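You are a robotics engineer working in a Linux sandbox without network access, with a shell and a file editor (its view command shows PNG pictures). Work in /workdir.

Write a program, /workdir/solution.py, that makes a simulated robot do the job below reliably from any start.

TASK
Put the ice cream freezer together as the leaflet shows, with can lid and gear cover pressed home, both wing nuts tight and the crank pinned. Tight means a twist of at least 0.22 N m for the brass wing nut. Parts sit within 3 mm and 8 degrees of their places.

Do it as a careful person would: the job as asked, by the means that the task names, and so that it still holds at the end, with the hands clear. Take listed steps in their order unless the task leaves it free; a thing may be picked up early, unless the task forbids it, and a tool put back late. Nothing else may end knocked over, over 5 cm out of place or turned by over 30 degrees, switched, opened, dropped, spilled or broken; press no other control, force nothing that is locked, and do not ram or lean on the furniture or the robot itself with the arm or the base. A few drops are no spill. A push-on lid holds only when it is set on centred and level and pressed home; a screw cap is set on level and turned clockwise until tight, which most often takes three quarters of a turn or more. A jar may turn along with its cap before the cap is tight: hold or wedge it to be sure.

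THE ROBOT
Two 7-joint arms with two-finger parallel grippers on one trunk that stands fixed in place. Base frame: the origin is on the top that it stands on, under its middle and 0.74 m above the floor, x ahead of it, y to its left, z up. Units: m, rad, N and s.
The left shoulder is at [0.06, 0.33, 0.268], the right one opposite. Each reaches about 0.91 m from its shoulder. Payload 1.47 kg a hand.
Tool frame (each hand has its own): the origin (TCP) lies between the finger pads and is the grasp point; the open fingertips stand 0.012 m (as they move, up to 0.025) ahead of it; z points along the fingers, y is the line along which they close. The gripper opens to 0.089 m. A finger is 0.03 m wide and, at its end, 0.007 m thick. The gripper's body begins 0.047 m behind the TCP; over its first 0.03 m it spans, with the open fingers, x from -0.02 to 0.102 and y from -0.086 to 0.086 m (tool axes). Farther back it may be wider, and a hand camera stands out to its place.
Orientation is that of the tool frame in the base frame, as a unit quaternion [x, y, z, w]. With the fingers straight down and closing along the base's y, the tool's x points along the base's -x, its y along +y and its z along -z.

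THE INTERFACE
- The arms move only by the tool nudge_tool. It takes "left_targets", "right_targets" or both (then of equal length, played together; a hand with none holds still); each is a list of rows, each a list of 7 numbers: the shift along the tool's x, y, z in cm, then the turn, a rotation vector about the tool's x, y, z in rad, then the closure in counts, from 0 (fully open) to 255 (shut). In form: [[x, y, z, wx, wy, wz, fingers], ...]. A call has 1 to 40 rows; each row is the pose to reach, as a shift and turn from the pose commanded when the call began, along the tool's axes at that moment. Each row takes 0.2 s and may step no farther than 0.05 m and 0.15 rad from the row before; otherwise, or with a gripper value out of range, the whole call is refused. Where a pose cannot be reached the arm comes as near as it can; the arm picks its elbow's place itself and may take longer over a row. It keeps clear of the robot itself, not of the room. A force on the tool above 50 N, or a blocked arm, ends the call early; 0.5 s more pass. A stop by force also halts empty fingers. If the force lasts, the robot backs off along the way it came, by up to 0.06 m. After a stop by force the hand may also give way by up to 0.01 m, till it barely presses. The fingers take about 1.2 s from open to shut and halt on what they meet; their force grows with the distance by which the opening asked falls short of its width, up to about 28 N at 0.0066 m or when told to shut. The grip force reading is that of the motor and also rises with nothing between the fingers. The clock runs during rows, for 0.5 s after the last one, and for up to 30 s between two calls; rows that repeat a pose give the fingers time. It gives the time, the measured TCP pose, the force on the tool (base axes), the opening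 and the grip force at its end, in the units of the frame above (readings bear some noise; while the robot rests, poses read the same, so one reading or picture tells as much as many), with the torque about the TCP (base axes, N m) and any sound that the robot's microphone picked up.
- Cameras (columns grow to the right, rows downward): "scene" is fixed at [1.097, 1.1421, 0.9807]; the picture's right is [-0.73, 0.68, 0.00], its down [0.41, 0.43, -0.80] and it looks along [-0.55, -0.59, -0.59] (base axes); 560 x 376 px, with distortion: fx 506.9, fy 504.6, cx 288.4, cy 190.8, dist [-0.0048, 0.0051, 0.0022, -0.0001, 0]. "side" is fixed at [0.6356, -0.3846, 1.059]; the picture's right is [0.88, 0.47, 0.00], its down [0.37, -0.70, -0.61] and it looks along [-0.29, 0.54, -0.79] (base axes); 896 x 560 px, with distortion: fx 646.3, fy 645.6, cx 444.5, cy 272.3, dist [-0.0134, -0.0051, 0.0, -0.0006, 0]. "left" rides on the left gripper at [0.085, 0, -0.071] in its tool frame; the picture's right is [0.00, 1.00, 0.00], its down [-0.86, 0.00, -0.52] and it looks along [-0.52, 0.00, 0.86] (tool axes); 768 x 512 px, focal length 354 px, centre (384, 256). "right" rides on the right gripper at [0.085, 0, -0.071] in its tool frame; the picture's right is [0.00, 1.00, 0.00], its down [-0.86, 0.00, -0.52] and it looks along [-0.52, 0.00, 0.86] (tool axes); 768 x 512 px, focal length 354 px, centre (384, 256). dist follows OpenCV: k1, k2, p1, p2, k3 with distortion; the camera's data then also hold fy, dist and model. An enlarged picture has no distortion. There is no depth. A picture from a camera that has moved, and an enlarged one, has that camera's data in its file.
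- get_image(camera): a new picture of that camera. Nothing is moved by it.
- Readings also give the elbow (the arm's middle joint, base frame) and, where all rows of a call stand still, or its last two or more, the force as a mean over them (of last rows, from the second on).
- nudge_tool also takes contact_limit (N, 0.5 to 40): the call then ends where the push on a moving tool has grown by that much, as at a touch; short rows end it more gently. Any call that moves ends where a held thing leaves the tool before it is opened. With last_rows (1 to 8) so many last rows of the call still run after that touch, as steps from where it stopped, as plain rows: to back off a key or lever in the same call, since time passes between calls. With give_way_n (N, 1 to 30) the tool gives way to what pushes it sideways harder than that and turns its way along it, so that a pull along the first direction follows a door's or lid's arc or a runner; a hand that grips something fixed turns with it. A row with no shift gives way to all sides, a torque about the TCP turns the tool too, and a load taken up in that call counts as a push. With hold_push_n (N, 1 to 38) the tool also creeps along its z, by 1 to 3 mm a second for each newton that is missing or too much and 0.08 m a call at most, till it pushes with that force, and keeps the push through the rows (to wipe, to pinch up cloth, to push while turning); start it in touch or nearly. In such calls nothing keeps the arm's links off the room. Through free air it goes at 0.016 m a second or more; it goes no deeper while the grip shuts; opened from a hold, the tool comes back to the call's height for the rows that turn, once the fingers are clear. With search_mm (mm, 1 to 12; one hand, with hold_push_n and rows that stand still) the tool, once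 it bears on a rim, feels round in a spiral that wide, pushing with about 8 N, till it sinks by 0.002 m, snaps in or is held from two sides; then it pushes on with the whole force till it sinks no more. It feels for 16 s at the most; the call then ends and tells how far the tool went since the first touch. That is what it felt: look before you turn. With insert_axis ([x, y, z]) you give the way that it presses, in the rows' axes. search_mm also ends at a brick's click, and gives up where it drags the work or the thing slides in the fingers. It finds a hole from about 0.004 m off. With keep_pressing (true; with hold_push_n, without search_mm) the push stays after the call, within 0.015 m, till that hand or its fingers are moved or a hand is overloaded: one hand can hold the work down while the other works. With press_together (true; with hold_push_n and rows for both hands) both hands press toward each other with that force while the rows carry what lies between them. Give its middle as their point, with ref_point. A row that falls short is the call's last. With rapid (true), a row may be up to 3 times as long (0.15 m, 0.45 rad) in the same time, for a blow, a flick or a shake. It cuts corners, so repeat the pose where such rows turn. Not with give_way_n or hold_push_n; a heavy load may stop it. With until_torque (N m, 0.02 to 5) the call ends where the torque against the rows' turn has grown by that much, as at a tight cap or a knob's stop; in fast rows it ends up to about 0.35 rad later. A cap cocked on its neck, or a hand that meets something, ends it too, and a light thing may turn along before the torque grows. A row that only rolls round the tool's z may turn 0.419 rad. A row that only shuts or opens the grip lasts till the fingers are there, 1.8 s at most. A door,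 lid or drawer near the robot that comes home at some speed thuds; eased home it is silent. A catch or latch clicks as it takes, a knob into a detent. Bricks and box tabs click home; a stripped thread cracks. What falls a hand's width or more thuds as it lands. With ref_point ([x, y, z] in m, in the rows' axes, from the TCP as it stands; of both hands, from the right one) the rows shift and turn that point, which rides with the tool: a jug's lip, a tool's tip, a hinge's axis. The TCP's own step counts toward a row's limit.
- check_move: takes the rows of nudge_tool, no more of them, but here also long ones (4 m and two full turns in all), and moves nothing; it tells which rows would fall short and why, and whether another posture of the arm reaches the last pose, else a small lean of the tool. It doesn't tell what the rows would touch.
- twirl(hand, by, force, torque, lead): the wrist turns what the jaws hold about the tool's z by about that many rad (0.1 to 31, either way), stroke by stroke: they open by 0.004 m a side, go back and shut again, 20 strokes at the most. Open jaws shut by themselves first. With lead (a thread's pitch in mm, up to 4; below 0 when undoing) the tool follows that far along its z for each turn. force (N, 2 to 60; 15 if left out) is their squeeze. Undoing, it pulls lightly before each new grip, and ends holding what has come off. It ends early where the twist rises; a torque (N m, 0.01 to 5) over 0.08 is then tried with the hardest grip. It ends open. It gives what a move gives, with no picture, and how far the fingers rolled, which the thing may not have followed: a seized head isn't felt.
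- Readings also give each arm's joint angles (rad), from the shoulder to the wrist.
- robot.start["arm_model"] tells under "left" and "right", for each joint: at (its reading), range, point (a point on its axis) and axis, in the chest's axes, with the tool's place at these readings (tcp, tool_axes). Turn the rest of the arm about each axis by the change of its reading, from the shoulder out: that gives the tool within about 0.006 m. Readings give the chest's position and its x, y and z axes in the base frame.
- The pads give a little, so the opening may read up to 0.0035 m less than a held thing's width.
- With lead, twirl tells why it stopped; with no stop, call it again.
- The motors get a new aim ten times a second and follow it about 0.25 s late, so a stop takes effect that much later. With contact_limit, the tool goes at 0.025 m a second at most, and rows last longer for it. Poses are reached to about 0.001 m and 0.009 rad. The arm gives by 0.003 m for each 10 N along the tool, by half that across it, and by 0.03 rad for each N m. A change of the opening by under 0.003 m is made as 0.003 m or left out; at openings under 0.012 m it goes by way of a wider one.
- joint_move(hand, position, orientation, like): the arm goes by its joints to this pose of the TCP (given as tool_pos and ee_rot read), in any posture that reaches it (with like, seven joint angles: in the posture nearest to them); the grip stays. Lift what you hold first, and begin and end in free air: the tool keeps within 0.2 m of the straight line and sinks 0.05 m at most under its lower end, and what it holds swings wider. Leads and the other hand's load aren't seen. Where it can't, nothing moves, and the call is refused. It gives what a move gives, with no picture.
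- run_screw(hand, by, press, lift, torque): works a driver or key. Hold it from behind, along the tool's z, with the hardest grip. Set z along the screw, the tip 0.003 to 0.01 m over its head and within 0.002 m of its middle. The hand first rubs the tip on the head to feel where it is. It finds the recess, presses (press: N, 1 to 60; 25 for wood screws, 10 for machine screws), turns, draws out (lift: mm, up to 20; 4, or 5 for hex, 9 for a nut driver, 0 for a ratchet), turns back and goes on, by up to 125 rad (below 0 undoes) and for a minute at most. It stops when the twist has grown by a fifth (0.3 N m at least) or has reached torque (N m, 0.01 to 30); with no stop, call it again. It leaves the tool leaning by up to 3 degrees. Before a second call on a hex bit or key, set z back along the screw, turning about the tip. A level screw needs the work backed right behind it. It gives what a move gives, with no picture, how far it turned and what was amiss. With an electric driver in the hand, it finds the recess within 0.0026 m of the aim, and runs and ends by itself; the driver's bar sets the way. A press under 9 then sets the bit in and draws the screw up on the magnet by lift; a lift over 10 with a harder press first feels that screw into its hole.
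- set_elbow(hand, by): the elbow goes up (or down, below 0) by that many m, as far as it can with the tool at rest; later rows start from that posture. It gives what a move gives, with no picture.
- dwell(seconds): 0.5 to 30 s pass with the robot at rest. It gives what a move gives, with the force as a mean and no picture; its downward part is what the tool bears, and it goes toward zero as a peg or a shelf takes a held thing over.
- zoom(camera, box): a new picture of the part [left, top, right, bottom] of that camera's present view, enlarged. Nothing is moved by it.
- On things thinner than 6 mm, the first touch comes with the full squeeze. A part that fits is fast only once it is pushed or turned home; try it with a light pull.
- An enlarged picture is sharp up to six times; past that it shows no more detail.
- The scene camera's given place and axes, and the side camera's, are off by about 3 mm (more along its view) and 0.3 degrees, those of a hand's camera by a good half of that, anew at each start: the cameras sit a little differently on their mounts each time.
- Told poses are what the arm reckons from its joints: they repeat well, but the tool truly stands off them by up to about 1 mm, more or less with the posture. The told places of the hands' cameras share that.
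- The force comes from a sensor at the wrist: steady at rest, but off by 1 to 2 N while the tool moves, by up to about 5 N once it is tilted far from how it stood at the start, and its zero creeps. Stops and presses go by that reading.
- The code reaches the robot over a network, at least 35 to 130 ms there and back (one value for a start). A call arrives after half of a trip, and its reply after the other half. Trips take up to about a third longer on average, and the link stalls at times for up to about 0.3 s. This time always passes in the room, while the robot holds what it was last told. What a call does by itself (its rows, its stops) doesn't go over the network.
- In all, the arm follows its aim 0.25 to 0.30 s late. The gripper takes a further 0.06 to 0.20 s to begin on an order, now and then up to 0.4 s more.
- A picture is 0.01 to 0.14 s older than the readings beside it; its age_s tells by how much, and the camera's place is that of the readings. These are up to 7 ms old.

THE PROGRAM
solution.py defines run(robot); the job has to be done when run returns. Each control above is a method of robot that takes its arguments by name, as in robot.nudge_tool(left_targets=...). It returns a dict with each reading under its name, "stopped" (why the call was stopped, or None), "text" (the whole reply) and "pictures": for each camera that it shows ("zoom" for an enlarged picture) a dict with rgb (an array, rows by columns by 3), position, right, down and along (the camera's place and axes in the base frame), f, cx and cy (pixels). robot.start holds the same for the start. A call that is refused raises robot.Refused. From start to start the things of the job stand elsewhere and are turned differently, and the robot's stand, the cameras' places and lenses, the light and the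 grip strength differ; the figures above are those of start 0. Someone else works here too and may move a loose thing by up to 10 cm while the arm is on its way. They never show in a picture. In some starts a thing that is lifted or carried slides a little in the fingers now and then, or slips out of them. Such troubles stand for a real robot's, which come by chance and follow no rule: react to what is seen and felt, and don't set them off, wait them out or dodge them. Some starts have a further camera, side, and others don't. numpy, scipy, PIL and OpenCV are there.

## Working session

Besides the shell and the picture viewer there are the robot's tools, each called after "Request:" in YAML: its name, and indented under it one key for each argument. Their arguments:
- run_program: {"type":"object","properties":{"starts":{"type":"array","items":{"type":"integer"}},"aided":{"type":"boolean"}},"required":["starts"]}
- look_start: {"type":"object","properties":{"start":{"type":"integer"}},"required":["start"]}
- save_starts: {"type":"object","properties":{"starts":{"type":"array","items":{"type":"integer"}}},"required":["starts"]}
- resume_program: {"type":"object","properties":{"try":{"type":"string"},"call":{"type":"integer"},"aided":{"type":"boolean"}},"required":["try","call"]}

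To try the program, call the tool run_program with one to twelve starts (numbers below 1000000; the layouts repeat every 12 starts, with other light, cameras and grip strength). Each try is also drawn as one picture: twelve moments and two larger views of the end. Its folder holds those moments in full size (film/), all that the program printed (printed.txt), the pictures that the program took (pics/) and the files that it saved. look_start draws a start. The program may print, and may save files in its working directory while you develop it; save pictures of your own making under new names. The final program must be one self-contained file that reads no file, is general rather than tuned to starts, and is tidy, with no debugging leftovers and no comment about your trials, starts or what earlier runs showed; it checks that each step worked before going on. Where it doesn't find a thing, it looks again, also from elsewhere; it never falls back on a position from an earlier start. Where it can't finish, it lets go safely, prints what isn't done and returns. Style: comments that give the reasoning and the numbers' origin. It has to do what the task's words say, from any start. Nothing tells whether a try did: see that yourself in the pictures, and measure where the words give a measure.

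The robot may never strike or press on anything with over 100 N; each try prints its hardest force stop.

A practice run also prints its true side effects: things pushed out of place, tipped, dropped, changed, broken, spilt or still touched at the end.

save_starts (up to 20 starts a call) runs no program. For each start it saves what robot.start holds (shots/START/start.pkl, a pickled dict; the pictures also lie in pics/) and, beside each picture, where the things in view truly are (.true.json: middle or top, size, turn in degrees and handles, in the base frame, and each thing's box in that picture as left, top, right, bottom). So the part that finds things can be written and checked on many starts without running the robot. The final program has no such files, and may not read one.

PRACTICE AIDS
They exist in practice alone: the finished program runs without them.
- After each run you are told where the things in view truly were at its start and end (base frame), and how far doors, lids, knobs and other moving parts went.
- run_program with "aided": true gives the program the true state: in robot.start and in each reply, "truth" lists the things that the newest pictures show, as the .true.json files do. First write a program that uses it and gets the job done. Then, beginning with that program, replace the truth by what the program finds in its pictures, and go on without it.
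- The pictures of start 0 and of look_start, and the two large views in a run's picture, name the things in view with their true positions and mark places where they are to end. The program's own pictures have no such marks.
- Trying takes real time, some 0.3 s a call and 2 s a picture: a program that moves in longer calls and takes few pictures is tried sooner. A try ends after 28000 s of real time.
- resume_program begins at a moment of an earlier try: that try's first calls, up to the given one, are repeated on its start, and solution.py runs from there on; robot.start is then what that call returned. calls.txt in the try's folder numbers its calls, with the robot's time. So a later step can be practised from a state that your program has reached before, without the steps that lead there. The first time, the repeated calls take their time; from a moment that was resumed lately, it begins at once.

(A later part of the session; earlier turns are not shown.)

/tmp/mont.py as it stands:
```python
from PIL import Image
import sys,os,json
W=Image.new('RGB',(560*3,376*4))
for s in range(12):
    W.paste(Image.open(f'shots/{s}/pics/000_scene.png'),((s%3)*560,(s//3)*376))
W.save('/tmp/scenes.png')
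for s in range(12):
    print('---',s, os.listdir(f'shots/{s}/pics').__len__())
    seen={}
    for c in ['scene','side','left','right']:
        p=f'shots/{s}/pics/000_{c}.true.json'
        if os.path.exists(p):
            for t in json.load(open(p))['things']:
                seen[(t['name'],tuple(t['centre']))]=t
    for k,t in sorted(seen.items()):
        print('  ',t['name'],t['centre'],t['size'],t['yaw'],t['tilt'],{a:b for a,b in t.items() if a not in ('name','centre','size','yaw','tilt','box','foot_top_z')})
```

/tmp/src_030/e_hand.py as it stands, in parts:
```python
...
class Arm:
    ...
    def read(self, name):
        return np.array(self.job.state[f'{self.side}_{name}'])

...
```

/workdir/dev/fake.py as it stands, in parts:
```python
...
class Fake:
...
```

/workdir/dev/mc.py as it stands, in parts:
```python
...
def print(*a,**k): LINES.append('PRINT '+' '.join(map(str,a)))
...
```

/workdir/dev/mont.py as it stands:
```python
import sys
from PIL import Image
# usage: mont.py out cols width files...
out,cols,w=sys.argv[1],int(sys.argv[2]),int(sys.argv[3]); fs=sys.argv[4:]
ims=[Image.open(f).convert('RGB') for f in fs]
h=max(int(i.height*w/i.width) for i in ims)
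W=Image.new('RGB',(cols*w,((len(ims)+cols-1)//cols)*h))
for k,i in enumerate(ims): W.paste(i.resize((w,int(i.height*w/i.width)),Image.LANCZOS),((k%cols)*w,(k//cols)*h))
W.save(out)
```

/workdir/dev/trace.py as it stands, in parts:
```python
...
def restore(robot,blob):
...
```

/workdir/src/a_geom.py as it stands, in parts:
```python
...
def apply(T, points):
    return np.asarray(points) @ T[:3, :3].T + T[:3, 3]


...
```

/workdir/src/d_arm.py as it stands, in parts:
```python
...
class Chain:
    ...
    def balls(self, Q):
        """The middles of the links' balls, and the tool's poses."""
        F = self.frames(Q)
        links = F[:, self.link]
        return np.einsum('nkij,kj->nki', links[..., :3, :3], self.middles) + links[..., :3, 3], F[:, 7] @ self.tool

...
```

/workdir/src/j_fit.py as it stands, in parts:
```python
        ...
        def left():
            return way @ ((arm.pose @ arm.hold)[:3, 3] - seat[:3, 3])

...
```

```bash
cd /workdir && ls runs/034_start57 | grep -v "^f[0-9]" | tail -30; ls runs/034_start57/film; cat /tmp/t1.py; cat dev/trace.py | head -120
```

```text
calls.txt
ck_0026_can.pkl
ck_0028_can.pkl
ck_0030_can.pkl
ck_0032_can.pkl
ck_0034_can.pkl
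ck_0070_dasher.pkl
ck_0094_dasher.pkl
ck_0144_lid.pkl
ck_0189_frame.pkl
ck_0227_nut1.pkl
ck_0232_nut1.pkl
ck_0253_nut1.pkl
ck_0267_nut1.pkl
ck_0275_nut1.pkl
ck_0287_nut1.pkl
ck_0301_nut1.pkl
ck_survey.pkl
film
film.png
log.txt
pics
printed.txt
solution.py
00_0s.png
01_62s.png
02_81s.png
03_104s.png
04_139s.png
05_181s.png
06_211s.png
07_270s.png
08_340s.png
09_425s.png
10_518s.png
11_613s.png
import sys; sys.argv=['x']; exec(open('/workdir/dev/mc.py').read())
ROOMS=[]
for ckf,ff,name in (('031_start46/ck_0373_nut2','031_start46/f099','nut 2'),('031_start37/ck_0842_crank','031_start37/f202','crank')):
    import base64,zlib
    ck=pickle.load(open(f'/workdir/runs/{ckf}.pkl','rb'))
    for pic in ck['start']['pictures'].values(): pic['rgb']=pic['rgb'].shape
    r=Fake(0); job=restore(r,base64.b64encode(zlib.compress(pickle.dumps(ck)))); r.st=dict(ck['state']); r.st['pictures']={}
    r.ch={a.side:a.chain for a in job.arms}
    for a in job.arms: r.set(a.side,np.array(ck['state'][a.side+'_joint angles']))
    job.state=r.st
    for a in job.arms: a.aim=a.pose; r.aim[a.side]=a.pose
    job.lost={}; job.places[name]=pickle.load(open(f'/workdir/runs/{ff}.pkl','rb'))['T']
    _route=Room.route
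    def route(s,a,b):
        w=_route(s,a,b)
        if w is None:
            e=np.array([a,b]); say('NOWAY',a,b,'arm',s.arm_gap(e),'hand',s.hand_gap(s.chain.balls(e)[1]),s.chain.balls(e)[1][:,:3,3]); pickle.dump((s.__dict__,a,b),open(f'/tmp/room_{name[:3]}.pkl','wb')) if 0 else ROOMS.append((s,a,b)); raise SystemExit
        return w
    Room.route=route
    try: say(attempt(job,name))
    except SystemExit: say(LINES)
    Room.route=_route

for s,a,b in ROOMS:
    for lean in (-.5,-.15,.3):
        Q=np.array([(j,lean,0,1.4,0,1.5,0) for j in np.arange(-2.6,1.2,.2)]); say(lean,(s.arm_gap(Q)*1e3).round().astype(int))
    Q=np.linspace(a,b,21); say('line',(s.arm_gap(Q)*1e3).round().astype(int),(s.hand_gap(s.chain.balls(Q)[1])*1e3).round().astype(int))
    say(s.wall,s.chain.low,s.chain.high)
# development only: log of calls and fits, overlays, checkpoints
LOG=open('log.txt','w') if __name__!='offline' else None
class Dev: calls=0; fits=0; job=None; t0=time.time()
def log(*a):
    s=' '.join(f'{x:.4g}' if isinstance(x,float) else str(x) for x in a)
    if LOG: LOG.write(s+'\n'); LOG.flush()
    else: print(s)
def overlay(shape,T,view,guess=None):
    im=np.ascontiguousarray(view.rgb[...,::-1]).copy()
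    for P,c in((guess,(255,0,255)),(T,(0,255,0))):
        if P is None: continue
        for u,v in view.project(apply(P,outline(shape,P,view,250)[0])): cv2.circle(im,(int(round(u*16)),int(round(v*16))),14,c,-1,cv2.LINE_AA,4)
    return im
_fit=fit
def fit(shape,guess,views,spread,**k):
    T,q=_fit(shape,guess,views,spread,**k)
    name=next((n for n,s in SHAPES.items() if s is shape),'fingers').split()[0]
    piv=k.get('pivot'); piv=shape.middle if piv is None else piv; ax=k.get('axes',np.eye(3))
    f=sys._getframe(1)
    while f.f_code.co_name in('measure','refine','<genexpr>'): f=f.f_back
    who=f.f_code.co_name
    if sys._getframe(1).f_code.co_name=='candidates': return T,q
    Dev.fits+=1
    log(f'  fit#{Dev.fits} {who} {name} n={len(views)} q={q.round(2)} d=',((apply(T,piv)-apply(guess,piv))@ax*1e3).round(2),'r=',(rotvec(T@inv(guess))@ax/DEG).round(2))
    if LOG and views:
        ims=[overlay(shape,T,v) for v in views]; h=max(i.shape[0] for i in ims); ims=[cv2.resize(i,(768,512)) for i in ims]+[np.zeros((512,768,3),np.uint8)]*(len(ims)%2 if len(ims)>1 else 0)
        cv2.imwrite(f'f{Dev.fits:03d}_{name}.jpg',ims[0] if len(ims)==1 else np.vstack([np.hstack(ims[i:i+2]) for i in range(0,len(ims),2)]))
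        pickle.dump(dict(name=name,who=who,guess=guess,T=T,q=q,spread=spread,k=k,views=[pack(v) for v in views]),open(f'f{Dev.fits:03d}.pkl','wb'))
    return T,q
import sys
_call=Job.call
def call(self,name,**a):
    Dev.job=self
    try: r=_call(self,name,**a)
    except Trouble as e: log('REFUSED',name,e,a if name!='nudge_tool' else ''); raise
    Dev.calls+=1
    if name not in('zoom','get_image','check_move','dwell'):
        side=a.get('hand') or('left' if 'left_targets' in a else 'right'); f=sys._getframe(1)
        while f.f_code.co_name in('play','glide','swing','_carry','<genexpr>'): f=f.f_back
        extra=[l for l in r['text'].split('\n') if l and not l.startswith(('time_s','left_','right_','chest','hardest','stops so','truth','left joints','right joints'))]
        opts={k:v for k,v in a.items() if k not in('left_targets','right_targets','position','orientation','like','hand')}
        log(f'{Dev.calls} t={r["time_s"]:.1f} {f.f_code.co_name} {side[0]}',(np.array(r[side+'_tool_pos'])*1e3).round(1),'F',np.array(r[side+'_wrist_force']).round(1),'M',np.array(r[side+'_ft_torque']).round(3),f'w={r[side+"_width"]*1e3:.1f}',opts or '',' | '.join(extra)[:330])
        if name=='joint_move' and np.abs(np.array(r[side+'_joint angles'])-a['like']).max()>.1: log('   JOINTS',np.array(r[side+'_joint angles']),'asked',np.array(a['like']))
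    return r
Job.call=call
def checkpoint(job,tag):
    if not LOG: return
    st={k:v for k,v in job.robot.start.items()}
    pickle.dump(dict(calls=Dev.calls,start=st,state={k:v for k,v in job.state.items() if k!='pictures'},job={k:(v if k!='failures' else [(a.side,T) for a,T in v]) for k,v in job.__dict__.items() if k not in('robot','state','arms','left','right')},
        arms=[{k:(v if k!='grip' or v is None else v.__dict__) for k,v in a.__dict__.items() if k not in('job','other','chain')} for a in job.arms]),open(f'ck_{tag.replace(" ","")}.pkl','wb'))
class Proxy:
    def __init__(s,robot,start): s._r=robot; s.start=start
    def __getattr__(s,n): return getattr(s._r,n)
def restore(robot,blob):
    import base64,zlib
    ck=pickle.loads(zlib.decompress(base64.b64decode(blob)))
    for p in ck['start']['pictures'].values(): p['rgb']=np.zeros(p['rgb'],np.uint8)
    job=Job(Proxy(robot,ck['start'])); job.__dict__.update(ck['job']); job.state=robot.start; Dev.calls=ck['calls']
    job.failures=[(getattr(job,a),T) for a,T in job.failures]
    for a,d in zip(job.arms,ck['arms']):
        a.__dict__.update(d)
        if d.get('grip'): a.grip=Grip(**d['grip'])
    return job
_candidates=Job.candidates
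def candidates(self,name,views,*a,**k):
    t=time.process_time(); r=_candidates(self,name,views,*a,**k)
    log('  detect',name,len(views),k or '',a[2:] or '',[(apply(T,SHAPES[name].middle)*1e3).round(0) for T in r[:2]],'%.1fs'%(time.process_time()-t))
    if LOG and (a or k): pickle.dump(dict(name=name,views=[pack(v) for v in views],box=a,k=k,places=dict(self.places)),open(f'det{Dev.calls}_{name[:5].strip()}.pkl','wb'))
    return r
Job.candidates=candidates
def _detect(job,name,views):
    for T in _candidates(job,name,views): job.note(name,T); return True
def peek(arm,tag,*a):
    cv2.imwrite(f'p_{tag}.jpg',arm.picture(*a).rgb[...,::-1])

_insert=Job.insert
def insert(self,arm,seat,way,lean):
    r=_insert(self,arm,seat,way,lean); log('SHORT',arm.held,r*1e3,'lean',(lean*1e3).round(1)); return r
Job.insert=insert
_install=Job.install
def install(self,name):
    log('#### INSTALL',name); _install(self,name); b=PARTS[name].base
    T=inv(self.places[b])@self.places[name]; log('RESULT',name,'in',b,(T[:3,3]*1e3).round(1),(rotvec(T)/DEG).round(1),'t=%.0f wall %.0f cpu %.0f mem %d'%(self.state['time_s'],time.time()-Dev.t0,time.process_time(),__import__('resource').getrusage(0).ru_maxrss>>10))
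Job.install=install
_plan=Planner.plan
def plan(self):
    t=time.process_time(); r=_plan(self)
    if r is None: log('PLAN',self.name,'NONE','%.1fs'%(time.process_time()-t)); return r
    c,take,stop=r; log('PLAN',self.name,'cost %.1f'%c,take.arm.side,'grip',self.part.grips.index(take.grip),'stop',stop is not None and (stop[:3,3]*1e3).round(),'%.1fs'%(time.process_time()-t)); return r
Planner.plan=plan
_survey=Job.survey
def survey(self):
    _survey(self); log('SURVEY lost',list(self.lost),'t=%.0f'%self.state['time_s']); checkpoint(self,'survey')
Job.survey=survey
_advance=Job.advance
def advance(self,name):
    if not any(a.held for a in self.arms): checkpoint(self,f'{Dev.calls:04d}_{name}')
    return _advance(self,name)
Job.advance=advance
_tub_move=Job.tub_move
def tub_move(self):
    t=time.process_time(); T=_tub_move(self); old=self.places['tub']; log('TUBMOVE',((T[:3,3]-old[:3,3])*1e3).round(),'%.0f deg'%(rotvec(T@inv(old))[2]/DEG),'%.1fs'%(time.process_time()-t)); return T
Job.tub_move=tub_move
def print(*a,**k):
    import builtins; builtins.print(*a,**k)
    if LOG: log('PRINT',*a)
```

View /workdir/runs/034_start57/film/02_81s.png

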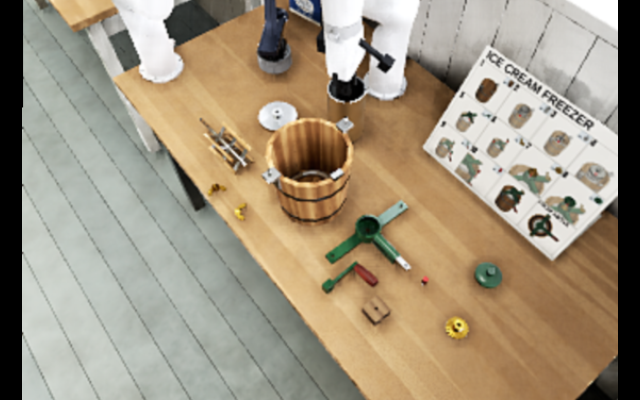

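```bash
cd /workdir && cat dev/mc.py && cat > /tmp/t2.py <<'E'
import sys; sys.argv=['x']; exec(open('/workdir/dev/mc.py').read())
import base64,zlib
def load(ckf):
    ck=pickle.load(open(f'/workdir/runs/{ckf}.pkl','rb'))
    for pic in ck['start']['pictures'].values(): pic['rgb']=pic['rgb'].shape
    r=Fake(0); job=restore(r,base64.b64encode(zlib.compress(pickle.dumps(ck)))); r.st=dict(ck['state']); r.st['pictures']={}
    r.ch={a.side:a.chain for a in job.arms}
    for a in job.arms: r.set(a.side,np.array(ck['state'][a.side+'_joint angles']))
    job.state=r.st
    for a in job.arms: a.aim=a.pose; r.aim[a.side]=a.pose
    return job
E
cat > /tmp/t3.py <<'E'
exec(open('/tmp/t2.py').read())
job=load('034_start57/ck_0028_can')
n,o=job.wall[0]; say(n,o,[n@a.chain.foot for a in job.arms], (apply(job.places['leaflet'], [(-.193, y, 0) for y in (-.21, .21)]) @ n))
ch=job.left.chain
for q in ([ 0.375,-0.695,0.04,2.564,-0.051,1.323,1.593],[ 0.367,-0.726,0.044,2.613,-0.024,1.307,1.696],[0.491,-0.807,0.011,2.701,0.007,1.251,1.555]):
    m=ch.balls(np.array([q]))[0][0]; d=m@n-ch.radii-o; k=np.argsort(d)[:5]
    for i in k: say(ch.link[i],(m[i]*1e3).round(),round(d[i]*1e3))
    say()
E
python3 /tmp/t3.py
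```

```text
# offline: run install() with perfect vision on a kinematic stand-in, from random dropped poses
import sys,os,io,contextlib,traceback
os.chdir('/tmp'); __name__='offline'
_argv=sys.argv; sys.argv=['x']; exec(open('/workdir/dev/feas.py').read()); sys.argv=_argv
LINES=[]
def log(*a): LINES.append(' '.join(f'{x:.4g}' if isinstance(x,float) else str(x) for x in a))
def print(*a,**k): LINES.append('PRINT '+' '.join(map(str,a)))
import builtins; say=lambda *a: builtins.print(*a,flush=True)
Job.call=_call
Job.locate=lambda s,arm,name,shift=0: None
Job.inspect=lambda s,arm: True
Job.snap=lambda s,arm,*a: (None,arm.pose)
Job.measure=lambda s,arm,name,guess,*a,**k: (guess,1.)
Job.press=lambda s,arm,n: True
_fetch=Job.fetch
def fetch(s,name,visit): Fake.grip=visit.grip.width; return _fetch(s,name,visit)
Job.fetch=fetch
Fake.grip=0; _nudge=Fake.nudge_tool
def nudge(s,**k):
    r=_nudge(s,**k)
    for h in s.ch:
        if k.get(h+'_targets') and k[h+'_targets'][-1][6]>254: s.st[h+'_width']=s.grip
    return s.st
Fake.nudge_tool=nudge
def insert(s,arm,seat,way,lean): arm.glide(seat@inv(arm.hold)); return 0.
Job.insert=insert
def screw(s,arm,name):
    s.places[name]=s.places['tub']@PARTS[name].seats[0]; arm.held=None; arm.jaws(WINGS_CLEAR); arm.glide(arm.aim@move(z=-BACK))
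Job.screw=screw
def attempt(job,name):
    LINES.clear(); t=time.process_time()
    try: _install(job,name); ok=True
    except Trouble as e: ok=False
    plans=[l.split() for l in LINES if l.startswith('PLAN')]
    msgs={}
    for l in LINES:
        if l.startswith(('PRINT','FAKE')): k=l.replace('PRINT the ','').replace('; trying again',''); msgs[k]=msgs.get(k,0)+1
    return ok,' '.join(p[-1] if 'NONE' in p else p[p.index('grip')-1][0]+p[p.index('grip')+1] for p in plans[:7])+' %.0fs '%(time.process_time()-t)+(str(msgs) if msgs else '')
def drop(job,name,rng):
    """A random pose near the way from where the part lies to the tub."""
    a,b=job.places[name][:3,3]*(1,1,0),job.places['tub'][:3,3]; sh=SHAPES[name]
    tree=cKDTree(np.concatenate([apply(T,SHAPES[o].cloud()[0]) for o,T in job.places.items() if o!=name]+[ar.chain.foot+.07*T[:3,0][None] for ar in job.arms for T in turns(24)])*(1,1,0))
    while 1:
        k=rng.integers(len(PARTS[name].rests)); R=PARTS[name].rests[k]
        p=a+rng.random()*(b-a)+np.r_[rng.normal(size=2)*.06,0]
        T=move(*p)@turn(EZ*rng.random()*7)@move(*-apply(R,sh.middle)*(1,1,0))@R
        if tree.query(apply(T,sh.cloud()[0])*(1,1,0))[0].min()>.002 and norm(p-b)>.09 and all(n@p>o+.03 for n,o in job.wall) and min(norm(p-ar.chain.foot) for ar in job.arms)>.08: return T,k
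_cache={}
def stage(n,name):
    f=f'/tmp/mc_{n}.pkl'
    if not os.path.exists(f): j=setup(n); pickle.dump(j.places,open(f,'wb'))
    job=Job(Fake(n)); job.places=pickle.load(open(f,'rb')); job.take_stock(); job.choose_rests(); rest(job)
    for a in job.arms: a.aim=a.pose; job.robot.aim[a.side]=a.pose
    for o in ORDER[:ORDER.index(name)]: seat_it(job,o)
    return job
if sys.argv[0].endswith('mc.py'):
    mode=sys.argv[1]; names=[x.replace('_',' ') for x in sys.argv[2].split(',')] if sys.argv[2]!='all' else ORDER
    for seed in map(int,sys.argv[3:]):
        for name in names:
            job=stage(seed%12,name); info=''
            if mode=='drop':
                T,k=drop(job,name,np.random.default_rng([seed,ORDER.index(name)])); job.places[name]=T
                m=apply(T,SHAPES[name].middle); info='rest%d tub%.0f foot%.0f'%(k,1e3*norm((m-job.places['tub'][:3,3])[:2]),1e3*min(norm(m-a.chain.foot) for a in job.arms))
            try: ok,txt=attempt(job,name)
            except Exception: ok,txt=False,traceback.format_exc()[-400:]
            say(seed,name,'ok' if ok else 'FAIL',info,txt)
[ 0.741 -0.672 -0.   ] -0.520216988470128 [np.float64(-0.17738910196090715), np.float64(0.2661222662267143)] [-0.52  -0.496]
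4 [-55. 438. 529.] 138
3 [-102.  361.  500.] 155
3 [-81. 369. 461.] 165
3 [-89. 354. 525.] 169
4 [-29. 420. 560.] 169

4 [-63. 439. 524.] 131
3 [-109.  362.  495.] 149
3 [-87. 370. 457.] 160
3 [-97. 356. 520.] 162
4 [-37. 422. 555.] 162

4 [-67. 465. 510.] 111
3 [-119.  391.  481.] 122
3 [-109.  386.  507.] 133
3 [-94. 395. 444.] 138
4 [-42. 446. 540.] 142
```

```bash
cd /workdir && ls shots | head -30; ls shots/9 shots/9/pics; grep -l "something outside\|leant on" runs/*/log.txt
```

```text
0
1
10
1001
102
11
12
13
14
15
16
17
18
19
2
20
21
22
23
24
3
30
33
4
45
5
5000
57
6
7
shots/9:
pics
start.pkl

shots/9/pics:
000_left.json
000_left.png
000_left.true.json
000_right.json
000_right.png
000_right.true.json
000_scene.json
000_scene.png
000_scene.true.json
000_side.json
000_side.png
000_side.true.json
runs/031_start46/log.txt
runs/033_start46/log.txt
runs/034_start57/log.txt
```

```bash
cd /workdir && ls shots/57/pics; python3 dev/mont.py /tmp/m.png 2 800 shots/57/pics/000_scene.png shots/57/pics/000_side.png shots/9/pics/000_scene.png shots/9/pics/000_side.png 2>&1 | tail -1; python3 -c "
import json
for k in ('scene',):
    d=json.load(open('shots/57/pics/000_%s.true.json'%k)); 
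    for t in (d if isinstance(d,list) else d.get('things',d)): print(t)
" | cut -c1-220
```

```text
000_left.json
000_left.png
000_left.true.json
000_right.json
000_right.png
000_right.true.json
000_scene.json
000_scene.png
000_scene.true.json
000_side.json
000_side.png
000_side.true.json
{'name': 'ice cream tub', 'centre': [0.467, 0.173, 0.11], 'size': [0.189, 0.236, 0.219], 'yaw': 48.0, 'tilt': 0, 'foot_top_z': [0.0, 0.219], 'box': [225, 109, 311, 213]}
{'name': 'cream can', 'centre': [0.238, 0.233, 0.078], 'size': [0.096, 0.096, 0.155], 'yaw': 130.0, 'tilt': 0, 'foot_top_z': [0.0, 0.155], 'box': [287, 70, 324, 134]}
{'name': 'ice cream dasher', 'centre': [0.339, -0.077, 0.032], 'size': [0.064, 0.064, 0.206], 'yaw': -132.0, 'tilt': 90, 'foot_top_z': [0.0, 0.064], 'box': [167, 111, 218, 165]}
{'name': 'gear frame', 'centre': [0.585, 0.352, 0.016], 'size': [0.166, 0.238, 0.032], 'yaw': 45.0, 'tilt': 0, 'foot_top_z': [0.0, 0.032], 'box': [285, 188, 365, 255]}
{'name': 'bevel gear', 'centre': [0.76, 0.518, 0.013], 'size': [0.045, 0.043, 0.026], 'yaw': 117.0, 'tilt': 0, 'foot_top_z': [0.0, 0.026], 'box': [398, 298, 419, 318]}
{'name': 'freezer crank', 'centre': [0.688, 0.286, 0.013], 'size': [0.077, 0.024, 0.104], 'yaw': 49.0, 'tilt': 87, 'foot_top_z': [-0.004, 0.029], 'box': [282, 246, 335, 277]}
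{'name': 'crank pin', 'centre': [0.67, 0.446, 0.02], 'size': [0.012, 0.012, 0.04], 'yaw': 57.0, 'tilt': 0, 'foot_top_z': [0.0, 0.04], 'box': [375, 260, 382, 269]}
{'name': 'cream can lid', 'centre': [0.219, 0.045, 0.014], 'size': [0.104, 0.104, 0.028], 'yaw': 127.0, 'tilt': 0, 'foot_top_z': [0.0, 0.028], 'box': [222, 95, 258, 125]}
{'name': 'brass wing nut', 'centre': [0.529, 0.006, 0.009], 'size': [0.048, 0.018, 0.024], 'yaw': -175.0, 'tilt': 90, 'foot_top_z': [0.0, 0.018], 'box': [200, 191, 211, 207]}
{'name': 'brass wing nut', 'centre': [0.473, -0.067, 0.009], 'size': [0.048, 0.018, 0.024], 'yaw': 118.0, 'tilt': 90, 'foot_top_z': [0.0, 0.018], 'box': [174, 173, 192, 184]}
{'name': 'gear cover', 'centre': [0.634, 0.589, 0.018], 'size': [0.06, 0.06, 0.035], 'yaw': 0.0, 'tilt': 0, 'foot_top_z': [0.0, 0.035], 'box': [425, 246, 452, 271]}
{'name': 'leaflet', 'centre': [0.363, 0.657, 0.133], 'size': [0.42, 0.193, 0.265], 'yaw': 45.0, 'tilt': 0, 'foot_top_z': [0.0, 0.265], 'box': [376, 58, 577, 245]}
```

View /tmp/m.png

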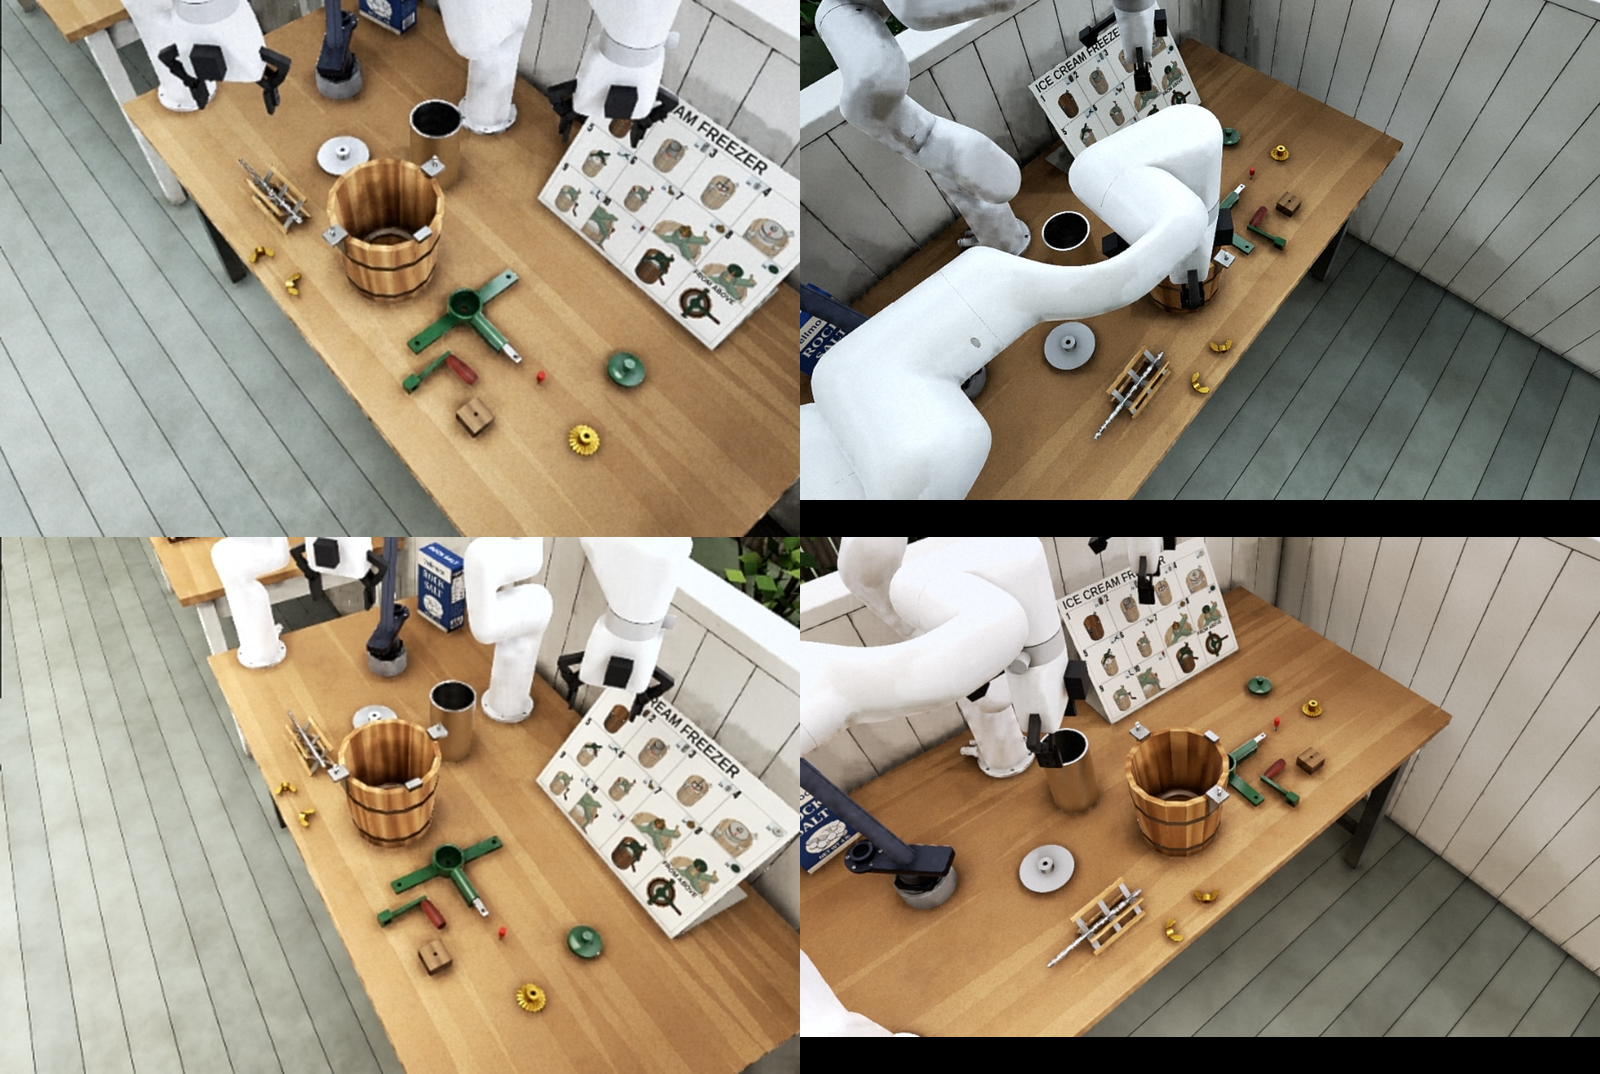

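```bash
cd /workdir && cat src/c_wsearch.py | sed -n 1,170p; grep -h "detect leaflet" runs/03[0-4]*/log.txt | head -0; for d in runs/03[0-4]*; do echo -n "$d "; grep "detect leaflet" $d/log.txt | tail -1 | sed 's/array//g; s/ \+/ /g' ; done
```

```text
# ---------------------------------------------------------------------------
# Search: all views are laid onto level layers, and a thing's top view is slid over them
# ---------------------------------------------------------------------------

PAINTS = ['green', 'red', 'brass', 'steel', 'wood']


def paints(rgb):
    """How much each pixel looks like each of the paints, from 0 to 255.

    The ratios green/red and blue/green are taken relative to those of the table's wood,
    which removes brightness and colour cast. The bounds were read off close-ups of the parts.
    """
    logs = np.log(cv2.GaussianBlur(rgb.astype(np.float32), (0, 0), .7) + 8)
    a, b = logs[..., 1] - logs[..., 0], logs[..., 2] - logs[..., 1]
    wood = (np.abs(a + .27) < .16) & (np.abs(b + .42) < .2) & (logs[..., 1] > 4.1)
    a, b = (x - (np.median(x[wood]) if wood.mean() > .08 else usual) for x, usual in ((a, -.27), (b, -.41)))

    def ramp(x, low, high):
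        return np.clip((x - low) / (high - low), 0, 1)

    green = ramp(a - .6 * np.maximum(b, 0), .15, .3)
    found = [green, ramp(np.minimum(b, 0) - a, .15, .35),
             ramp(1.5 * np.minimum(a, 0) - np.maximum(a - .2, 0) - b, .12, .3),
             ramp(np.minimum(b, 2.5 * a), .12, .28) * (1 - green)]
    return (255 * np.stack(found + [1 - np.max(found, 0)], -1)).astype(np.uint8)


def uncovered(view):
    """The picture's pixels that show neither the robot nor a blocker."""
    mask = np.ones(view.rgb.shape[:2], np.uint8)
    for shape, T in view.blockers:
        faces = apply(T, shape.faces)
        for face in view.project(faces[(view.depth(faces) > .005).all(1)]):
            cv2.fillConvexPoly(mask, np.clip(face, -9999, 9999).astype(np.int32), 0)
    for ball in view.robot[view.depth(view.robot[:, :3]) > view.robot[:, 3] + .02]:
        cv2.circle(mask, view.project(ball[:3]).astype(int).tolist(), int(view.f * ball[3] / view.depth(ball[:3])), 0, -1)
    return cv2.erode(mask, None)


class Layers:
    """The paints and edges that the views show, on average, in each cell of a level layer."""

    def __init__(self, views, low, high, cell):
        self.size = np.ceil((high - low) / cell).astype(int)
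        self.cells = np.array([(0, cell, low[0]), (cell, 0, low[1]), (0, 0, 0), (0, 0, 1)])     # from column and row to a point
        self.sources, self.known = [], {}
        for view in views:
            blur = max(.3 * cell * view.f / view.eye[2] * view.pose[2, 2] ** 2, .3)
            tone = (np.sqrt(view.rgb + np.float32(8)) * 15.7).astype(np.uint8)
            self.sources.append((view, uncovered(view), *(cv2.GaussianBlur(x, (0, 0), blur) for x in (tone, view.paints))))

    @staticmethod
    def _warped(image, warp, size, how=cv2.INTER_LINEAR):
        return cv2.warpPerspective(image, warp, size, flags=how | cv2.WARP_INVERSE_MAP)

    def at(self, z):
        """Seven maps: the five paints, and the edges' strength times cosine and sine of twice their normal's heading."""
        if z not in self.known:
            total = np.zeros((*self.size, 7), np.float32)
            weights = np.full_like(total[..., :1], .2)
            for view, mask, tone, paint in self.sources:
                lens = np.array([(view.f, 0, view.centre[0]), (0, view.f, view.centre[1]), (0, 0, 1)])
                warp = lens @ inv(view.pose)[:3] @ (self.cells + np.outer(np.eye(4)[2], EZ) * z)
                weight = cv2.erode(self._warped(mask, warp, total.shape[1::-1], cv2.INTER_NEAREST), None)
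                weight *= warp[2, 0] * np.arange(total.shape[1]) + warp[2, 1] * np.arange(len(total))[:, None] > -warp[2, 2]
                j, i, width, height = cv2.boundingRect(weight)
                if min(width, height) > 2:
                    warp, part = warp @ ((1, 0, j), (0, 1, i), (0, 0, 1)), np.s_[i:i + height, j:j + width]
                    flat = self._warped(tone, warp, (width, height))
                    dx, dy = (cv2.Sobel(flat, cv2.CV_32F, *order, scale=1 / 4) for order in ((0, 1), (1, 0)))
                    xx, xy, yy = (np.einsum('ijk,ijk->ij', p, q) for p, q in ((dx, dx), (dx, dy), (dy, dy)))
                    edges = np.stack([xx - yy, 2 * xy], -1) / (xx + yy + 20 ** 2)[..., None]
                    total[part] += weight[part][..., None] * np.dstack([self._warped(paint, warp, (width, height)) / np.float32(255), edges])
                    weights[part] += weight[part][..., None]
            self.known[z] = np.ascontiguousarray(cv2.GaussianBlur(total / weights, (0, 0), .6).transpose(2, 0, 1))
        return self.known[z]


def top_view(shape, rest, cell):
    """What marks a resting shape from above: points on its paints, on the table round it and on its edges."""
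    lens = dict(rgb=np.zeros((1, 1, 3)), f=4000, cx=1000, cy=1000)
    view = View(lens, move(*apply(rest, shape.middle) + 2 * EZ) @ turn(EX * math.pi))
    view.size = np.array([2000, 2000])

    def plain(points, count):
        """Some of the points that can be seen from most sides."""
        seen = sum(~hidden(points, apply(inv(rest), view.eye + side), shape.faces) for side in (0, EX, EY, -EX, -EY))
        k = np.flatnonzero(seen >= 4)
        return np.random.default_rng(0).permutation(k)[:count]

    points, faces = shape.cloud()
    up = np.flatnonzero((shape.normals[faces] @ rest[2, :3] > .4) & np.isin(shape.colours[faces], PAINTS))
    up = up[::len(up) // 1500 + 1]
    marks = []
    for paint in sorted(set(shape.colours[faces[up]])):
        some = points[up[shape.colours[faces[up]] == paint]]
        marks.append((PAINTS.index(paint), apply(rest, some[plain(some, 30)])))
    marks = [(paint, some) for paint, some in marks if len(some) > 3]
    edge, along = outline(shape, rest, view, 200)
    k = plain(edge, 70)
    edge, along = apply(rest, edge[k]), along[k] @ rest[:3, :3].T
    rim = edge + np.cross(unit(along * (1, 1, 0)), EZ) * (.004 + 1.5 * cell) * np.array([1, -1])[:, None, None]
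    rim = rim.reshape(-1, 3)
    rim = rim[cKDTree(apply(rest, points)[:, :2]).query(rim[:, :2])[0] > .003 + cell][:40]
    return marks, rim, edge, np.arctan2(along[:, 1], along[:, 0]) + math.pi / 2


def search(shape, rests, twins, views, low, high):
    """The three likeliest poses of a shape in each of its rests, between the corners low and high: (score, pose)."""
    cell = float(np.clip(shape.radius / 22, .0028, .012))
    pad = int(shape.radius / cell) + 5
    layers = Layers(views, np.subtract(low[:2], pad * cell), np.add(high[:2], pad * cell), cell)
    rows, columns = layers.size - 2 * pad
    found = []
    for rest in rests:
        rest = move(*-apply(rest, shape.middle) * (1, 1, 0)) @ rest
        marks, rim, edge, normals = top_view(shape, rest, cell)
        own = [paint for paint, _ in marks if PAINTS[paint] != 'wood']
        period = 2 * math.pi / (len(twins) if abs(rest[2, 2]) > .99 else 1)
        steps = 1 if period < 1 else int(period * min(shape.radius / cell, 20) / 1.7) + 1
        peaks, chosen = [], []
        for yaw in np.linspace(0, period, steps, endpoint=False):
            terms = [(paint, some, 1 / len(marks)) for paint, some in marks]
            terms += [(paint, rim, -.7 / len(own)) for paint in own]
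            terms += [(5, edge, 2 * np.cos(2 * (normals + yaw))), (6, edge, 2 * np.sin(2 * (normals + yaw)))]
            score = np.zeros((rows, columns), np.float32)
            for feature, points, weight in terms:
                cells = np.round(apply(turn(EZ * yaw), points) / (cell, cell, 2.5 * cell)).astype(int) + (pad, pad, 0)
                for (i, j, k), w in zip(cells, np.broadcast_to(weight, len(points)) / max(len(points), 1)):
                    cv2.scaleAdd(layers.at(k * 2.5 * cell)[feature, i:i + rows, j:j + columns], float(w), score, score)
            for _ in range(3):
                i, j = np.unravel_index(score.argmax(), score.shape)
                peaks.append((float(score[i, j]), move(*layers.cells[:3] @ (j + pad, i + pad, 1)) @ turn(EZ * yaw) @ rest))
                cv2.circle(score, (int(j), int(i)), pad // 2, -9, -1)
        probe = shape.cloud()[0][::20]
        for score, T in sorted(peaks, key=FIRST, reverse=True):
            if len(chosen) < 3 and all(norm(apply(T, probe) - apply(U, probe)).mean() > .35 * shape.radius for _, U in chosen):
                chosen.append((score, T))
        found += chosen
    return found


def painted(shape, T, views):
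    """How much of the shape's upper side shows its paint, averaged over its paints other than wood."""
    points, faces = shape.cloud()
    shares = []
    for k, paint in enumerate(PAINTS[:-1]):
        up = np.flatnonzero((shape.colours[faces] == paint) & (shape.normals[faces] @ T[2, :3] > .4))
        some = apply(T, points[up[::len(up) // 150 + 1]])
        values = [view.paints[(*np.round(view.project(some[view.sees(some, [(shape, T)])])).astype(int).T[::-1], k)]
                  for view in views]
        if sum(map(len, values)) > 3:
            shares.append(np.concatenate(values).mean() / 255)
    return float(np.mean(shares)) if shares else 0.0


def clearest(shape, T, views, count):
    """The views that tell the shape's place best, by their trust and by the length of its edges in pixels."""
    lengths = {view: len(outline(shape, T, view, 400)[0]) for view in views
               if view.inside(view.project(apply(T, shape.middle)), -150)}
    worth = {view: length * view.trust for view, length in lengths.items() if length > 12}
    return [view for view in sorted(worth, key=worth.get, reverse=True)[:count] if worth[view] > .45 * max(worth.values())]
runs/030_start24  detect leaflet 15 True [-44. 622. 133.] 1.8s
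runs/030_start25  detect leaflet 13 True [554. 215. 132.] 2.8s
runs/030_start26  detect leaflet 15 True [-44. 667. 133.] 3.3s
runs/030_start27  detect leaflet 15 True [-57. 632. 132.] 2.1s
runs/030_start28  detect leaflet 13 True [-84. 621. 133.] 2.5s
runs/030_start29  detect leaflet 13 True [-86. 605. 133.] 6.2s
runs/030_start30  detect leaflet 13 True [ 262. -516. 132.] 6.4s
runs/030_start31  detect leaflet 13 True [-15. 696. 133.] 8.3s
runs/030_start32  detect leaflet 15 True [609. 313. 133.] 2.3s
runs/030_start33  detect leaflet 13 True [362. 657. 133.] 3.1s
runs/030_start34  detect leaflet 13 True [-101. 588. 133.] 7.5s
runs/030_start35  detect leaflet 15 True [-76. 661. 134.] 3.9s
runs/031_start36  detect leaflet 15 [([-44., 622., 133.]), ([ 604., -218., 132.])] 1.2s
runs/031_start37  detect leaflet 15 [([-123., 593., 133.]), ([556., -10., 133.])] 1.1s
runs/031_start40  detect leaflet 15 [([-83., 623., 134.])] 0.7s
runs/031_start41  detect leaflet 15 [([-91., 607., 135.]), ([ 606., -197., 132.])] 1.4s
runs/031_start42  detect leaflet 14 [([321., 538., 133.]), ([888., 104., 132.])] 1.1s
runs/031_start43  detect leaflet 15 [([-14., 695., 133.]), ([ 605., -193., 132.])] 1.1s
runs/031_start44  detect leaflet 15 [([-71., 619., 133.])] 0.8s
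runs/031_start45  detect leaflet 15 [([361., 658., 133.]), ([ 555., -160., 132.])] 1.2s
runs/031_start46  detect leaflet 15 [([-104., 589., 135.]), ([606., -50., 132.])] 1.4s
runs/031_start47  detect leaflet 15 [([-78., 661., 133.]), ([ 606., -122., 132.])] 1.3s
runs/032_start46 runs/033_start46 runs/034_start48  detect leaflet 15 [([-43., 624., 133.]), ([ 605., -221., 132.])] 1.3s
runs/034_start49  detect leaflet 15 [([-124., 597., 133.]), ([554., -0., 132.])] 1.2s
runs/034_start50  detect leaflet 15 [([-44., 668., 132.]), ([ 605., -264., 133.])] 0.9s
runs/034_start51  detect leaflet 15 [([-62., 633., 134.]), ([606., -48., 132.])] 1.3s
runs/034_start52  detect leaflet 15 [([-85., 626., 133.]), ([607., 9., 132.])] 1.1s
runs/034_start53  detect leaflet 15 [([-90., 610., 133.]), ([609., 289., 133.])] 1.4s
runs/034_start54  detect leaflet 14 [([323., 539., 133.]), ([ 239., -543., 132.])] 1.0s
runs/034_start55  detect leaflet 15 [([-12., 698., 133.]), ([607., 25., 132.])] 1.2s
runs/034_start56  detect leaflet 15 [([-73., 618., 134.])] 1.4s
runs/034_start57  detect leaflet 15 [([-125., 476., 133.]), ([364., 655., 133.])] 1.1s
```

```bash
cd /workdir && python3 - <<'E'
import json,glob,numpy as np,pickle
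for n in range(12):
    seen={}
    for f in glob.glob(f'shots/{n}/pics/*.true.json'):
        d=json.load(open(f))
        for t in (d if isinstance(d,list) else d.get('things',d)): seen[t['name']]=t
    tub=seen['ice cream tub']; lf=seen.get('leaflet')
    a=np.radians(tub['yaw']-90); ah=np.array([np.cos(a),np.sin(a)]); side=np.array([-ah[1],ah[0]])
    c=np.array(lf['centre'][:2]); t=np.array(tub['centre'][:2])
    print(n,tub['centre'][:2],tub['yaw'],lf['centre'][:2],lf['yaw'],'rel',((c-t)@ah).round(3),((c-t)@side).round(3),'feet',[(round((np.array(f)-c)@ah,3)) for f in ((.06,.33),(.06,-.33))])
E
cat src/c_vision.py
```

```text
# ---------------------------------------------------------------------------
# Vision: the edges of a shape are laid onto the edges in a picture
# ---------------------------------------------------------------------------

class View:
    """A picture with its camera's pose (x right, y down, z along)."""

    def __init__(self, picture, pose=None):
        if pose is None:
            pose = move(*picture['position'])
            axes = np.array([picture['right'], picture['down'], picture['along']]).T
            pose[:3, :3] = Rotation.from_matrix(axes).as_matrix()
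        self.place(pose)
        self.f = picture['f']
        self.centre = np.array([picture['cx'], picture['cy']]) - .5
        self.rgb = np.asarray(picture['rgb'])[..., :3]
        self.size = np.array(self.rgb.shape[1::-1])
        self.blockers = []                  # shapes with their poses that may hide things
        self.robot = np.zeros((0, 4))       # the robot as balls
        self.trust = 1.0                    # how well the camera's place is known
        self._known = {}

    @property
    def paints(self):
        if 'paints' not in self._known:
            self._known['paints'] = paints(self.rgb)
        return self._known['paints']

    def among(self, things):
        """The same view, with more shapes that may be in the way."""
        view = copy.copy(self)
        view.blockers = self.blockers + things
        return view

    def cut(self, points, rim):
        """The part of the view that shows the points and a rim round them, which is quicker to work on."""
        pixels, extra = self.project(points), self.f * rim / max(self.depth(points).min(), .02) + 16
        low = np.clip(pixels.min(0) - extra, 0, self.size - 1).astype(int)
        high = np.clip(pixels.max(0) + extra, low + 1, self.size).astype(int)
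        view = copy.copy(self)
        view.rgb, view._known = self.rgb[low[1]:high[1], low[0]:high[0]], {}
        view.centre, view.size = self.centre - low, high - low
        return view

    def place(self, pose):
        self.pose, self.eye = pose, pose[:3, 3]

    def depth(self, points):
        return (points - self.eye) @ self.pose[:3, 2]

    def project(self, points):
        p = (points - self.eye) @ self.pose[:3, :3]
        return self.centre + self.f * p[..., :2] / np.maximum(p[..., 2:], 1e-3)

    def inside(self, pixels, rim=2):
        return ((pixels >= rim) & (pixels <= self.size - 1 - rim)).all(-1)

    def sees(self, points, others=()):
        """Which points are in the picture and not behind a blocker or one of others."""
        seen = self.inside(self.project(points)) & (self.depth(points) > .02)
        rays = unit(points - self.eye)
        middles, radii = self.robot[:, :3] - self.eye, self.robot[:, 3]
        along = rays @ middles.T
        seen &= ~((along ** 2 > norm(middles) ** 2 - radii ** 2) & (along > radii + .02)
                  & (along < norm(points - self.eye)[:, None] - radii)).any(1)
        for shape, T in [*others, *self.blockers]:
            k = seen & (norm(np.cross(rays, apply(T, shape.middle) - self.eye)) < shape.radius)
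            if k.any():
                back = inv(T)
                seen[k] = ~hidden(apply(back, points[k]), apply(back, self.eye), shape.faces)
        return seen

    def slopes(self, blur):
        """The colour slopes along u and v after a blur of so many pixels, scaled to the height of a step."""
        blur = round(1.4 ** round(math.log(max(blur, 1), 1.4)), 2)
        if blur not in self._known:
            # The root evens out the contrast of dark and bright paint.
            soft = cv2.GaussianBlur(np.sqrt(self.rgb.astype(np.float32) + 8) * 16, (0, 0), blur)
            gain = math.hypot(blur, .8) * 2.5 / 8
            self._known[blur] = [cv2.Sobel(soft, -1, *order, scale=gain) for order in ((1, 0), (0, 1))]
        return self._known[blur]

    def contrast(self, pixels, normals, blur):
        """The colour step across normals at pixels, less half of that along them."""
        u, v = (np.ascontiguousarray(pixels[..., i], np.float32) for i in (0, 1))
        du, dv = (cv2.remap(s, u, v, cv2.INTER_LINEAR) for s in self.slopes(blur))
        nu, nv = normals[..., :1].astype(np.float32), normals[..., 1:].astype(np.float32)
        return np.maximum(norm(du * nu + dv * nv) - .5 * norm(du * nv - dv * nu), 0)


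def outline(shape, T, view, count):
    """About count points on the shape's visible edges and the edges' directions, in its own frame."""
    eye = apply(inv(T), view.eye)
    facing = np.einsum('ijk,ik->ij', shape.sides, eye - shape.ends[:, 0]) > 0
    ends = shape.ends[(facing[:, 0] != facing[:, 1]) | (facing.any(1) & shape.sharp)]
    ends = ends[(view.depth(apply(T, ends)) > .02).all(1)]
    if not len(ends):
        return np.zeros((0, 3)), np.zeros((0, 3))
    pixels = view.project(apply(T, ends))
    run = np.r_[0, np.cumsum(norm(pixels[:, 1] - pixels[:, 0]) + 1e-6)]
    at = np.arange(1, run[-1], max(2.5, run[-1] / (8 * count)))
    k = np.searchsorted(run, at) - 1
    along = ends[k, 1] - ends[k, 0]
    points = ends[k, 0] + along * ((at - run[k]) / (run[k + 1] - run[k]))[:, None]
    k = np.flatnonzero(view.inside(view.project(apply(T, points))))
    k = k[::max(1, len(k) // (2 * count))]
    k = k[view.sees(apply(T, points[k]), [(shape, T)])]
    return points[k], unit(along[k])


class Edges:
    """A shape's edge points as one view shows them at the pose T."""

    def __init__(self, view, T, points, along, pivot):
        self.view = view
        self.points = apply(T, points)
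        self.pixels = view.project(self.points)
        tangent = unit(view.project(apply(T, points + along * 1e-4)) - self.pixels)
        self.normals = tangent[:, ::-1] * (1, -1)
        self.scale = view.f / view.depth(self.points)
        # Pixels across the edge for each m of shift and each rad of turn about pivot.
        lean = -np.einsum('ij,ij->i', self.normals, self.pixels - view.centre) / view.f
        way = np.c_[self.normals, lean] @ view.pose[:3, :3].T * self.scale[:, None]
        self.jacobian = np.c_[way, np.cross(self.points - pivot, way)]

    def score(self, steps, pivot, blur):
        """For each trial step, the sum over the points of how clear an edge lies under them (0 to 1)."""
        k = slice(None, None, max(1, len(self.points) // 150))
        turns = Rotation.from_rotvec(steps[:, 3:]).as_matrix()
        points = (self.points[k] - pivot) @ turns.transpose(0, 2, 1) + (pivot + steps[:, None, :3])
        step = self.view.contrast(self.view.project(points), self.normals[k], blur)
        return (step / (step + 25)).mean(1) * len(self.points)

    def nearest(self, reach, blur):
        """For each point, the offset in pixels of the best edge within reach, and its contrast."""
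        offsets = np.linspace(-1, 1, 25) * reach
        step = self.view.contrast(self.pixels[:, None] + offsets[:, None] * self.normals[:, None],
                                  self.normals[:, None], blur)
        left, mid, right = step[:, :-2], step[:, 1:-1], step[:, 2:]
        merit = ((mid > left) & (mid >= right)) * mid / (mid + 25) * (1 - .7 * (offsets[1:-1] / reach) ** 2)
        i, k = np.arange(len(step)), merit.argmax(1)
        left, mid, right = left[i, k], mid[i, k], right[i, k]
        fine = np.clip(.5 * (right - left) / np.maximum(2 * mid - left - right, 1e-6), -.5, .5)
        return offsets[k + 1] + fine * reach / 12, mid * (merit[i, k] > 0)


def fit(shape, guess, views, spread, axes=np.eye(3), pivot=None, count=250):
    """Refine a shape's pose; returns it and, for each view, the share of its edge points that lie on edges.

    spread tells how far off the guess may be: three shifts along axes and three turns
    about them at pivot (a point of the shape). Trial poses are drawn in ever narrower
    clouds to get near, then robust least squares settle on the nearest edges.
    """
    rng = np.random.default_rng(0)
    pivot = apply(guess, shape.middle if pivot is None else pivot)
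    basis = np.kron(np.eye(2), axes) * np.asarray(spread)
    state = np.zeros(6)
    corners = apply(guess, shape.ends.reshape(-1, 3))
    views = [view.cut(corners, 3 * (max(spread[:3]) + shape.radius * max(spread[3:]))) for view in views]

    def pose():
        return displaced(guess, basis @ state, pivot)

    def trace():
        found = [(view, outline(shape, pose(), view, count)) for view in views]
        return [(view, points) for view, points in found if len(points[0]) > 8]

    def edges(lines):
        return [Edges(view, pose(), *points, pivot + (basis @ state)[:3]) for view, points in lines]

    lines = trace()
    if not lines:
        return guess, np.zeros(len(views))
    cloud = np.eye(6)
    for _ in range(7):
        now = edges(lines)
        widths = [np.median(norm(e.jacobian @ basis @ cloud)) for e in now]
        if max(widths) < 1.5:
            break
        trials = rng.normal(size=(900, 6)) @ cloud.T * rng.choice([.5, 1, 1.5], (900, 1))
        trials[0] = 0
        score = sum(e.score(trials @ basis.T, pivot + (basis @ state)[:3], min(width / 4, 8))
                    for e, width in zip(now, widths)) / sum(len(e.points) for e in now)
        best = trials[np.argsort(.001 * norm(state + trials) ** 2 - score)[:30]]
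        state = state + best[:8].mean(0)
        cloud = np.linalg.cholesky(.7 * np.cov(best.T) + .12 * cloud @ cloud.T + 1e-12 * np.eye(6))
    for reach in (8, 6, 4, 3, 2.5, 2.5):
        if reach in (8, 3):
            lines = trace()
            if not lines:
                return guess, np.zeros(len(views))
        now = edges(lines)
        # Reach is meant for an enlarged picture, at some 10 pixels a mm.
        reaches = [reach * np.clip(np.median(e.scale) * MM / 10, .45, 1) for e in now]
        found = [e.nearest(r, max(1, r / 4)) for e, r in zip(now, reaches)]
        offset, contrast = (np.concatenate(x) for x in zip(*found))
        width = np.concatenate([np.full(len(e.points), r / 3) for e, r in zip(now, reaches)])
        A = np.concatenate([e.jacobian for e in now]) @ basis
        step = np.zeros(6)
        for _ in range(5):
            # Neighbouring points err together, so ten of them count as one.
            weight = contrast / (contrast + 25) / (1 + ((offset - A @ step) / width) ** 2) ** 2 / width ** 2 / 10
            step = np.linalg.solve((A.T * weight) @ A + np.eye(6), (A.T * weight) @ offset - state)
        state = state + step
    hits = (contrast > 10) & (np.abs(offset - A @ step) < 2.2 * width)
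    shares = dict(zip((e.view for e in now), map(np.mean, np.split(hits, np.cumsum([len(e.points) for e in now])[:-1]))))
    return pose(), np.array([shares.get(view, 0) for view in views])Traceback (most recent call last):
  File "<stdin>", line 9, in <module>
TypeError: 'NoneType' object is not subscriptable
```

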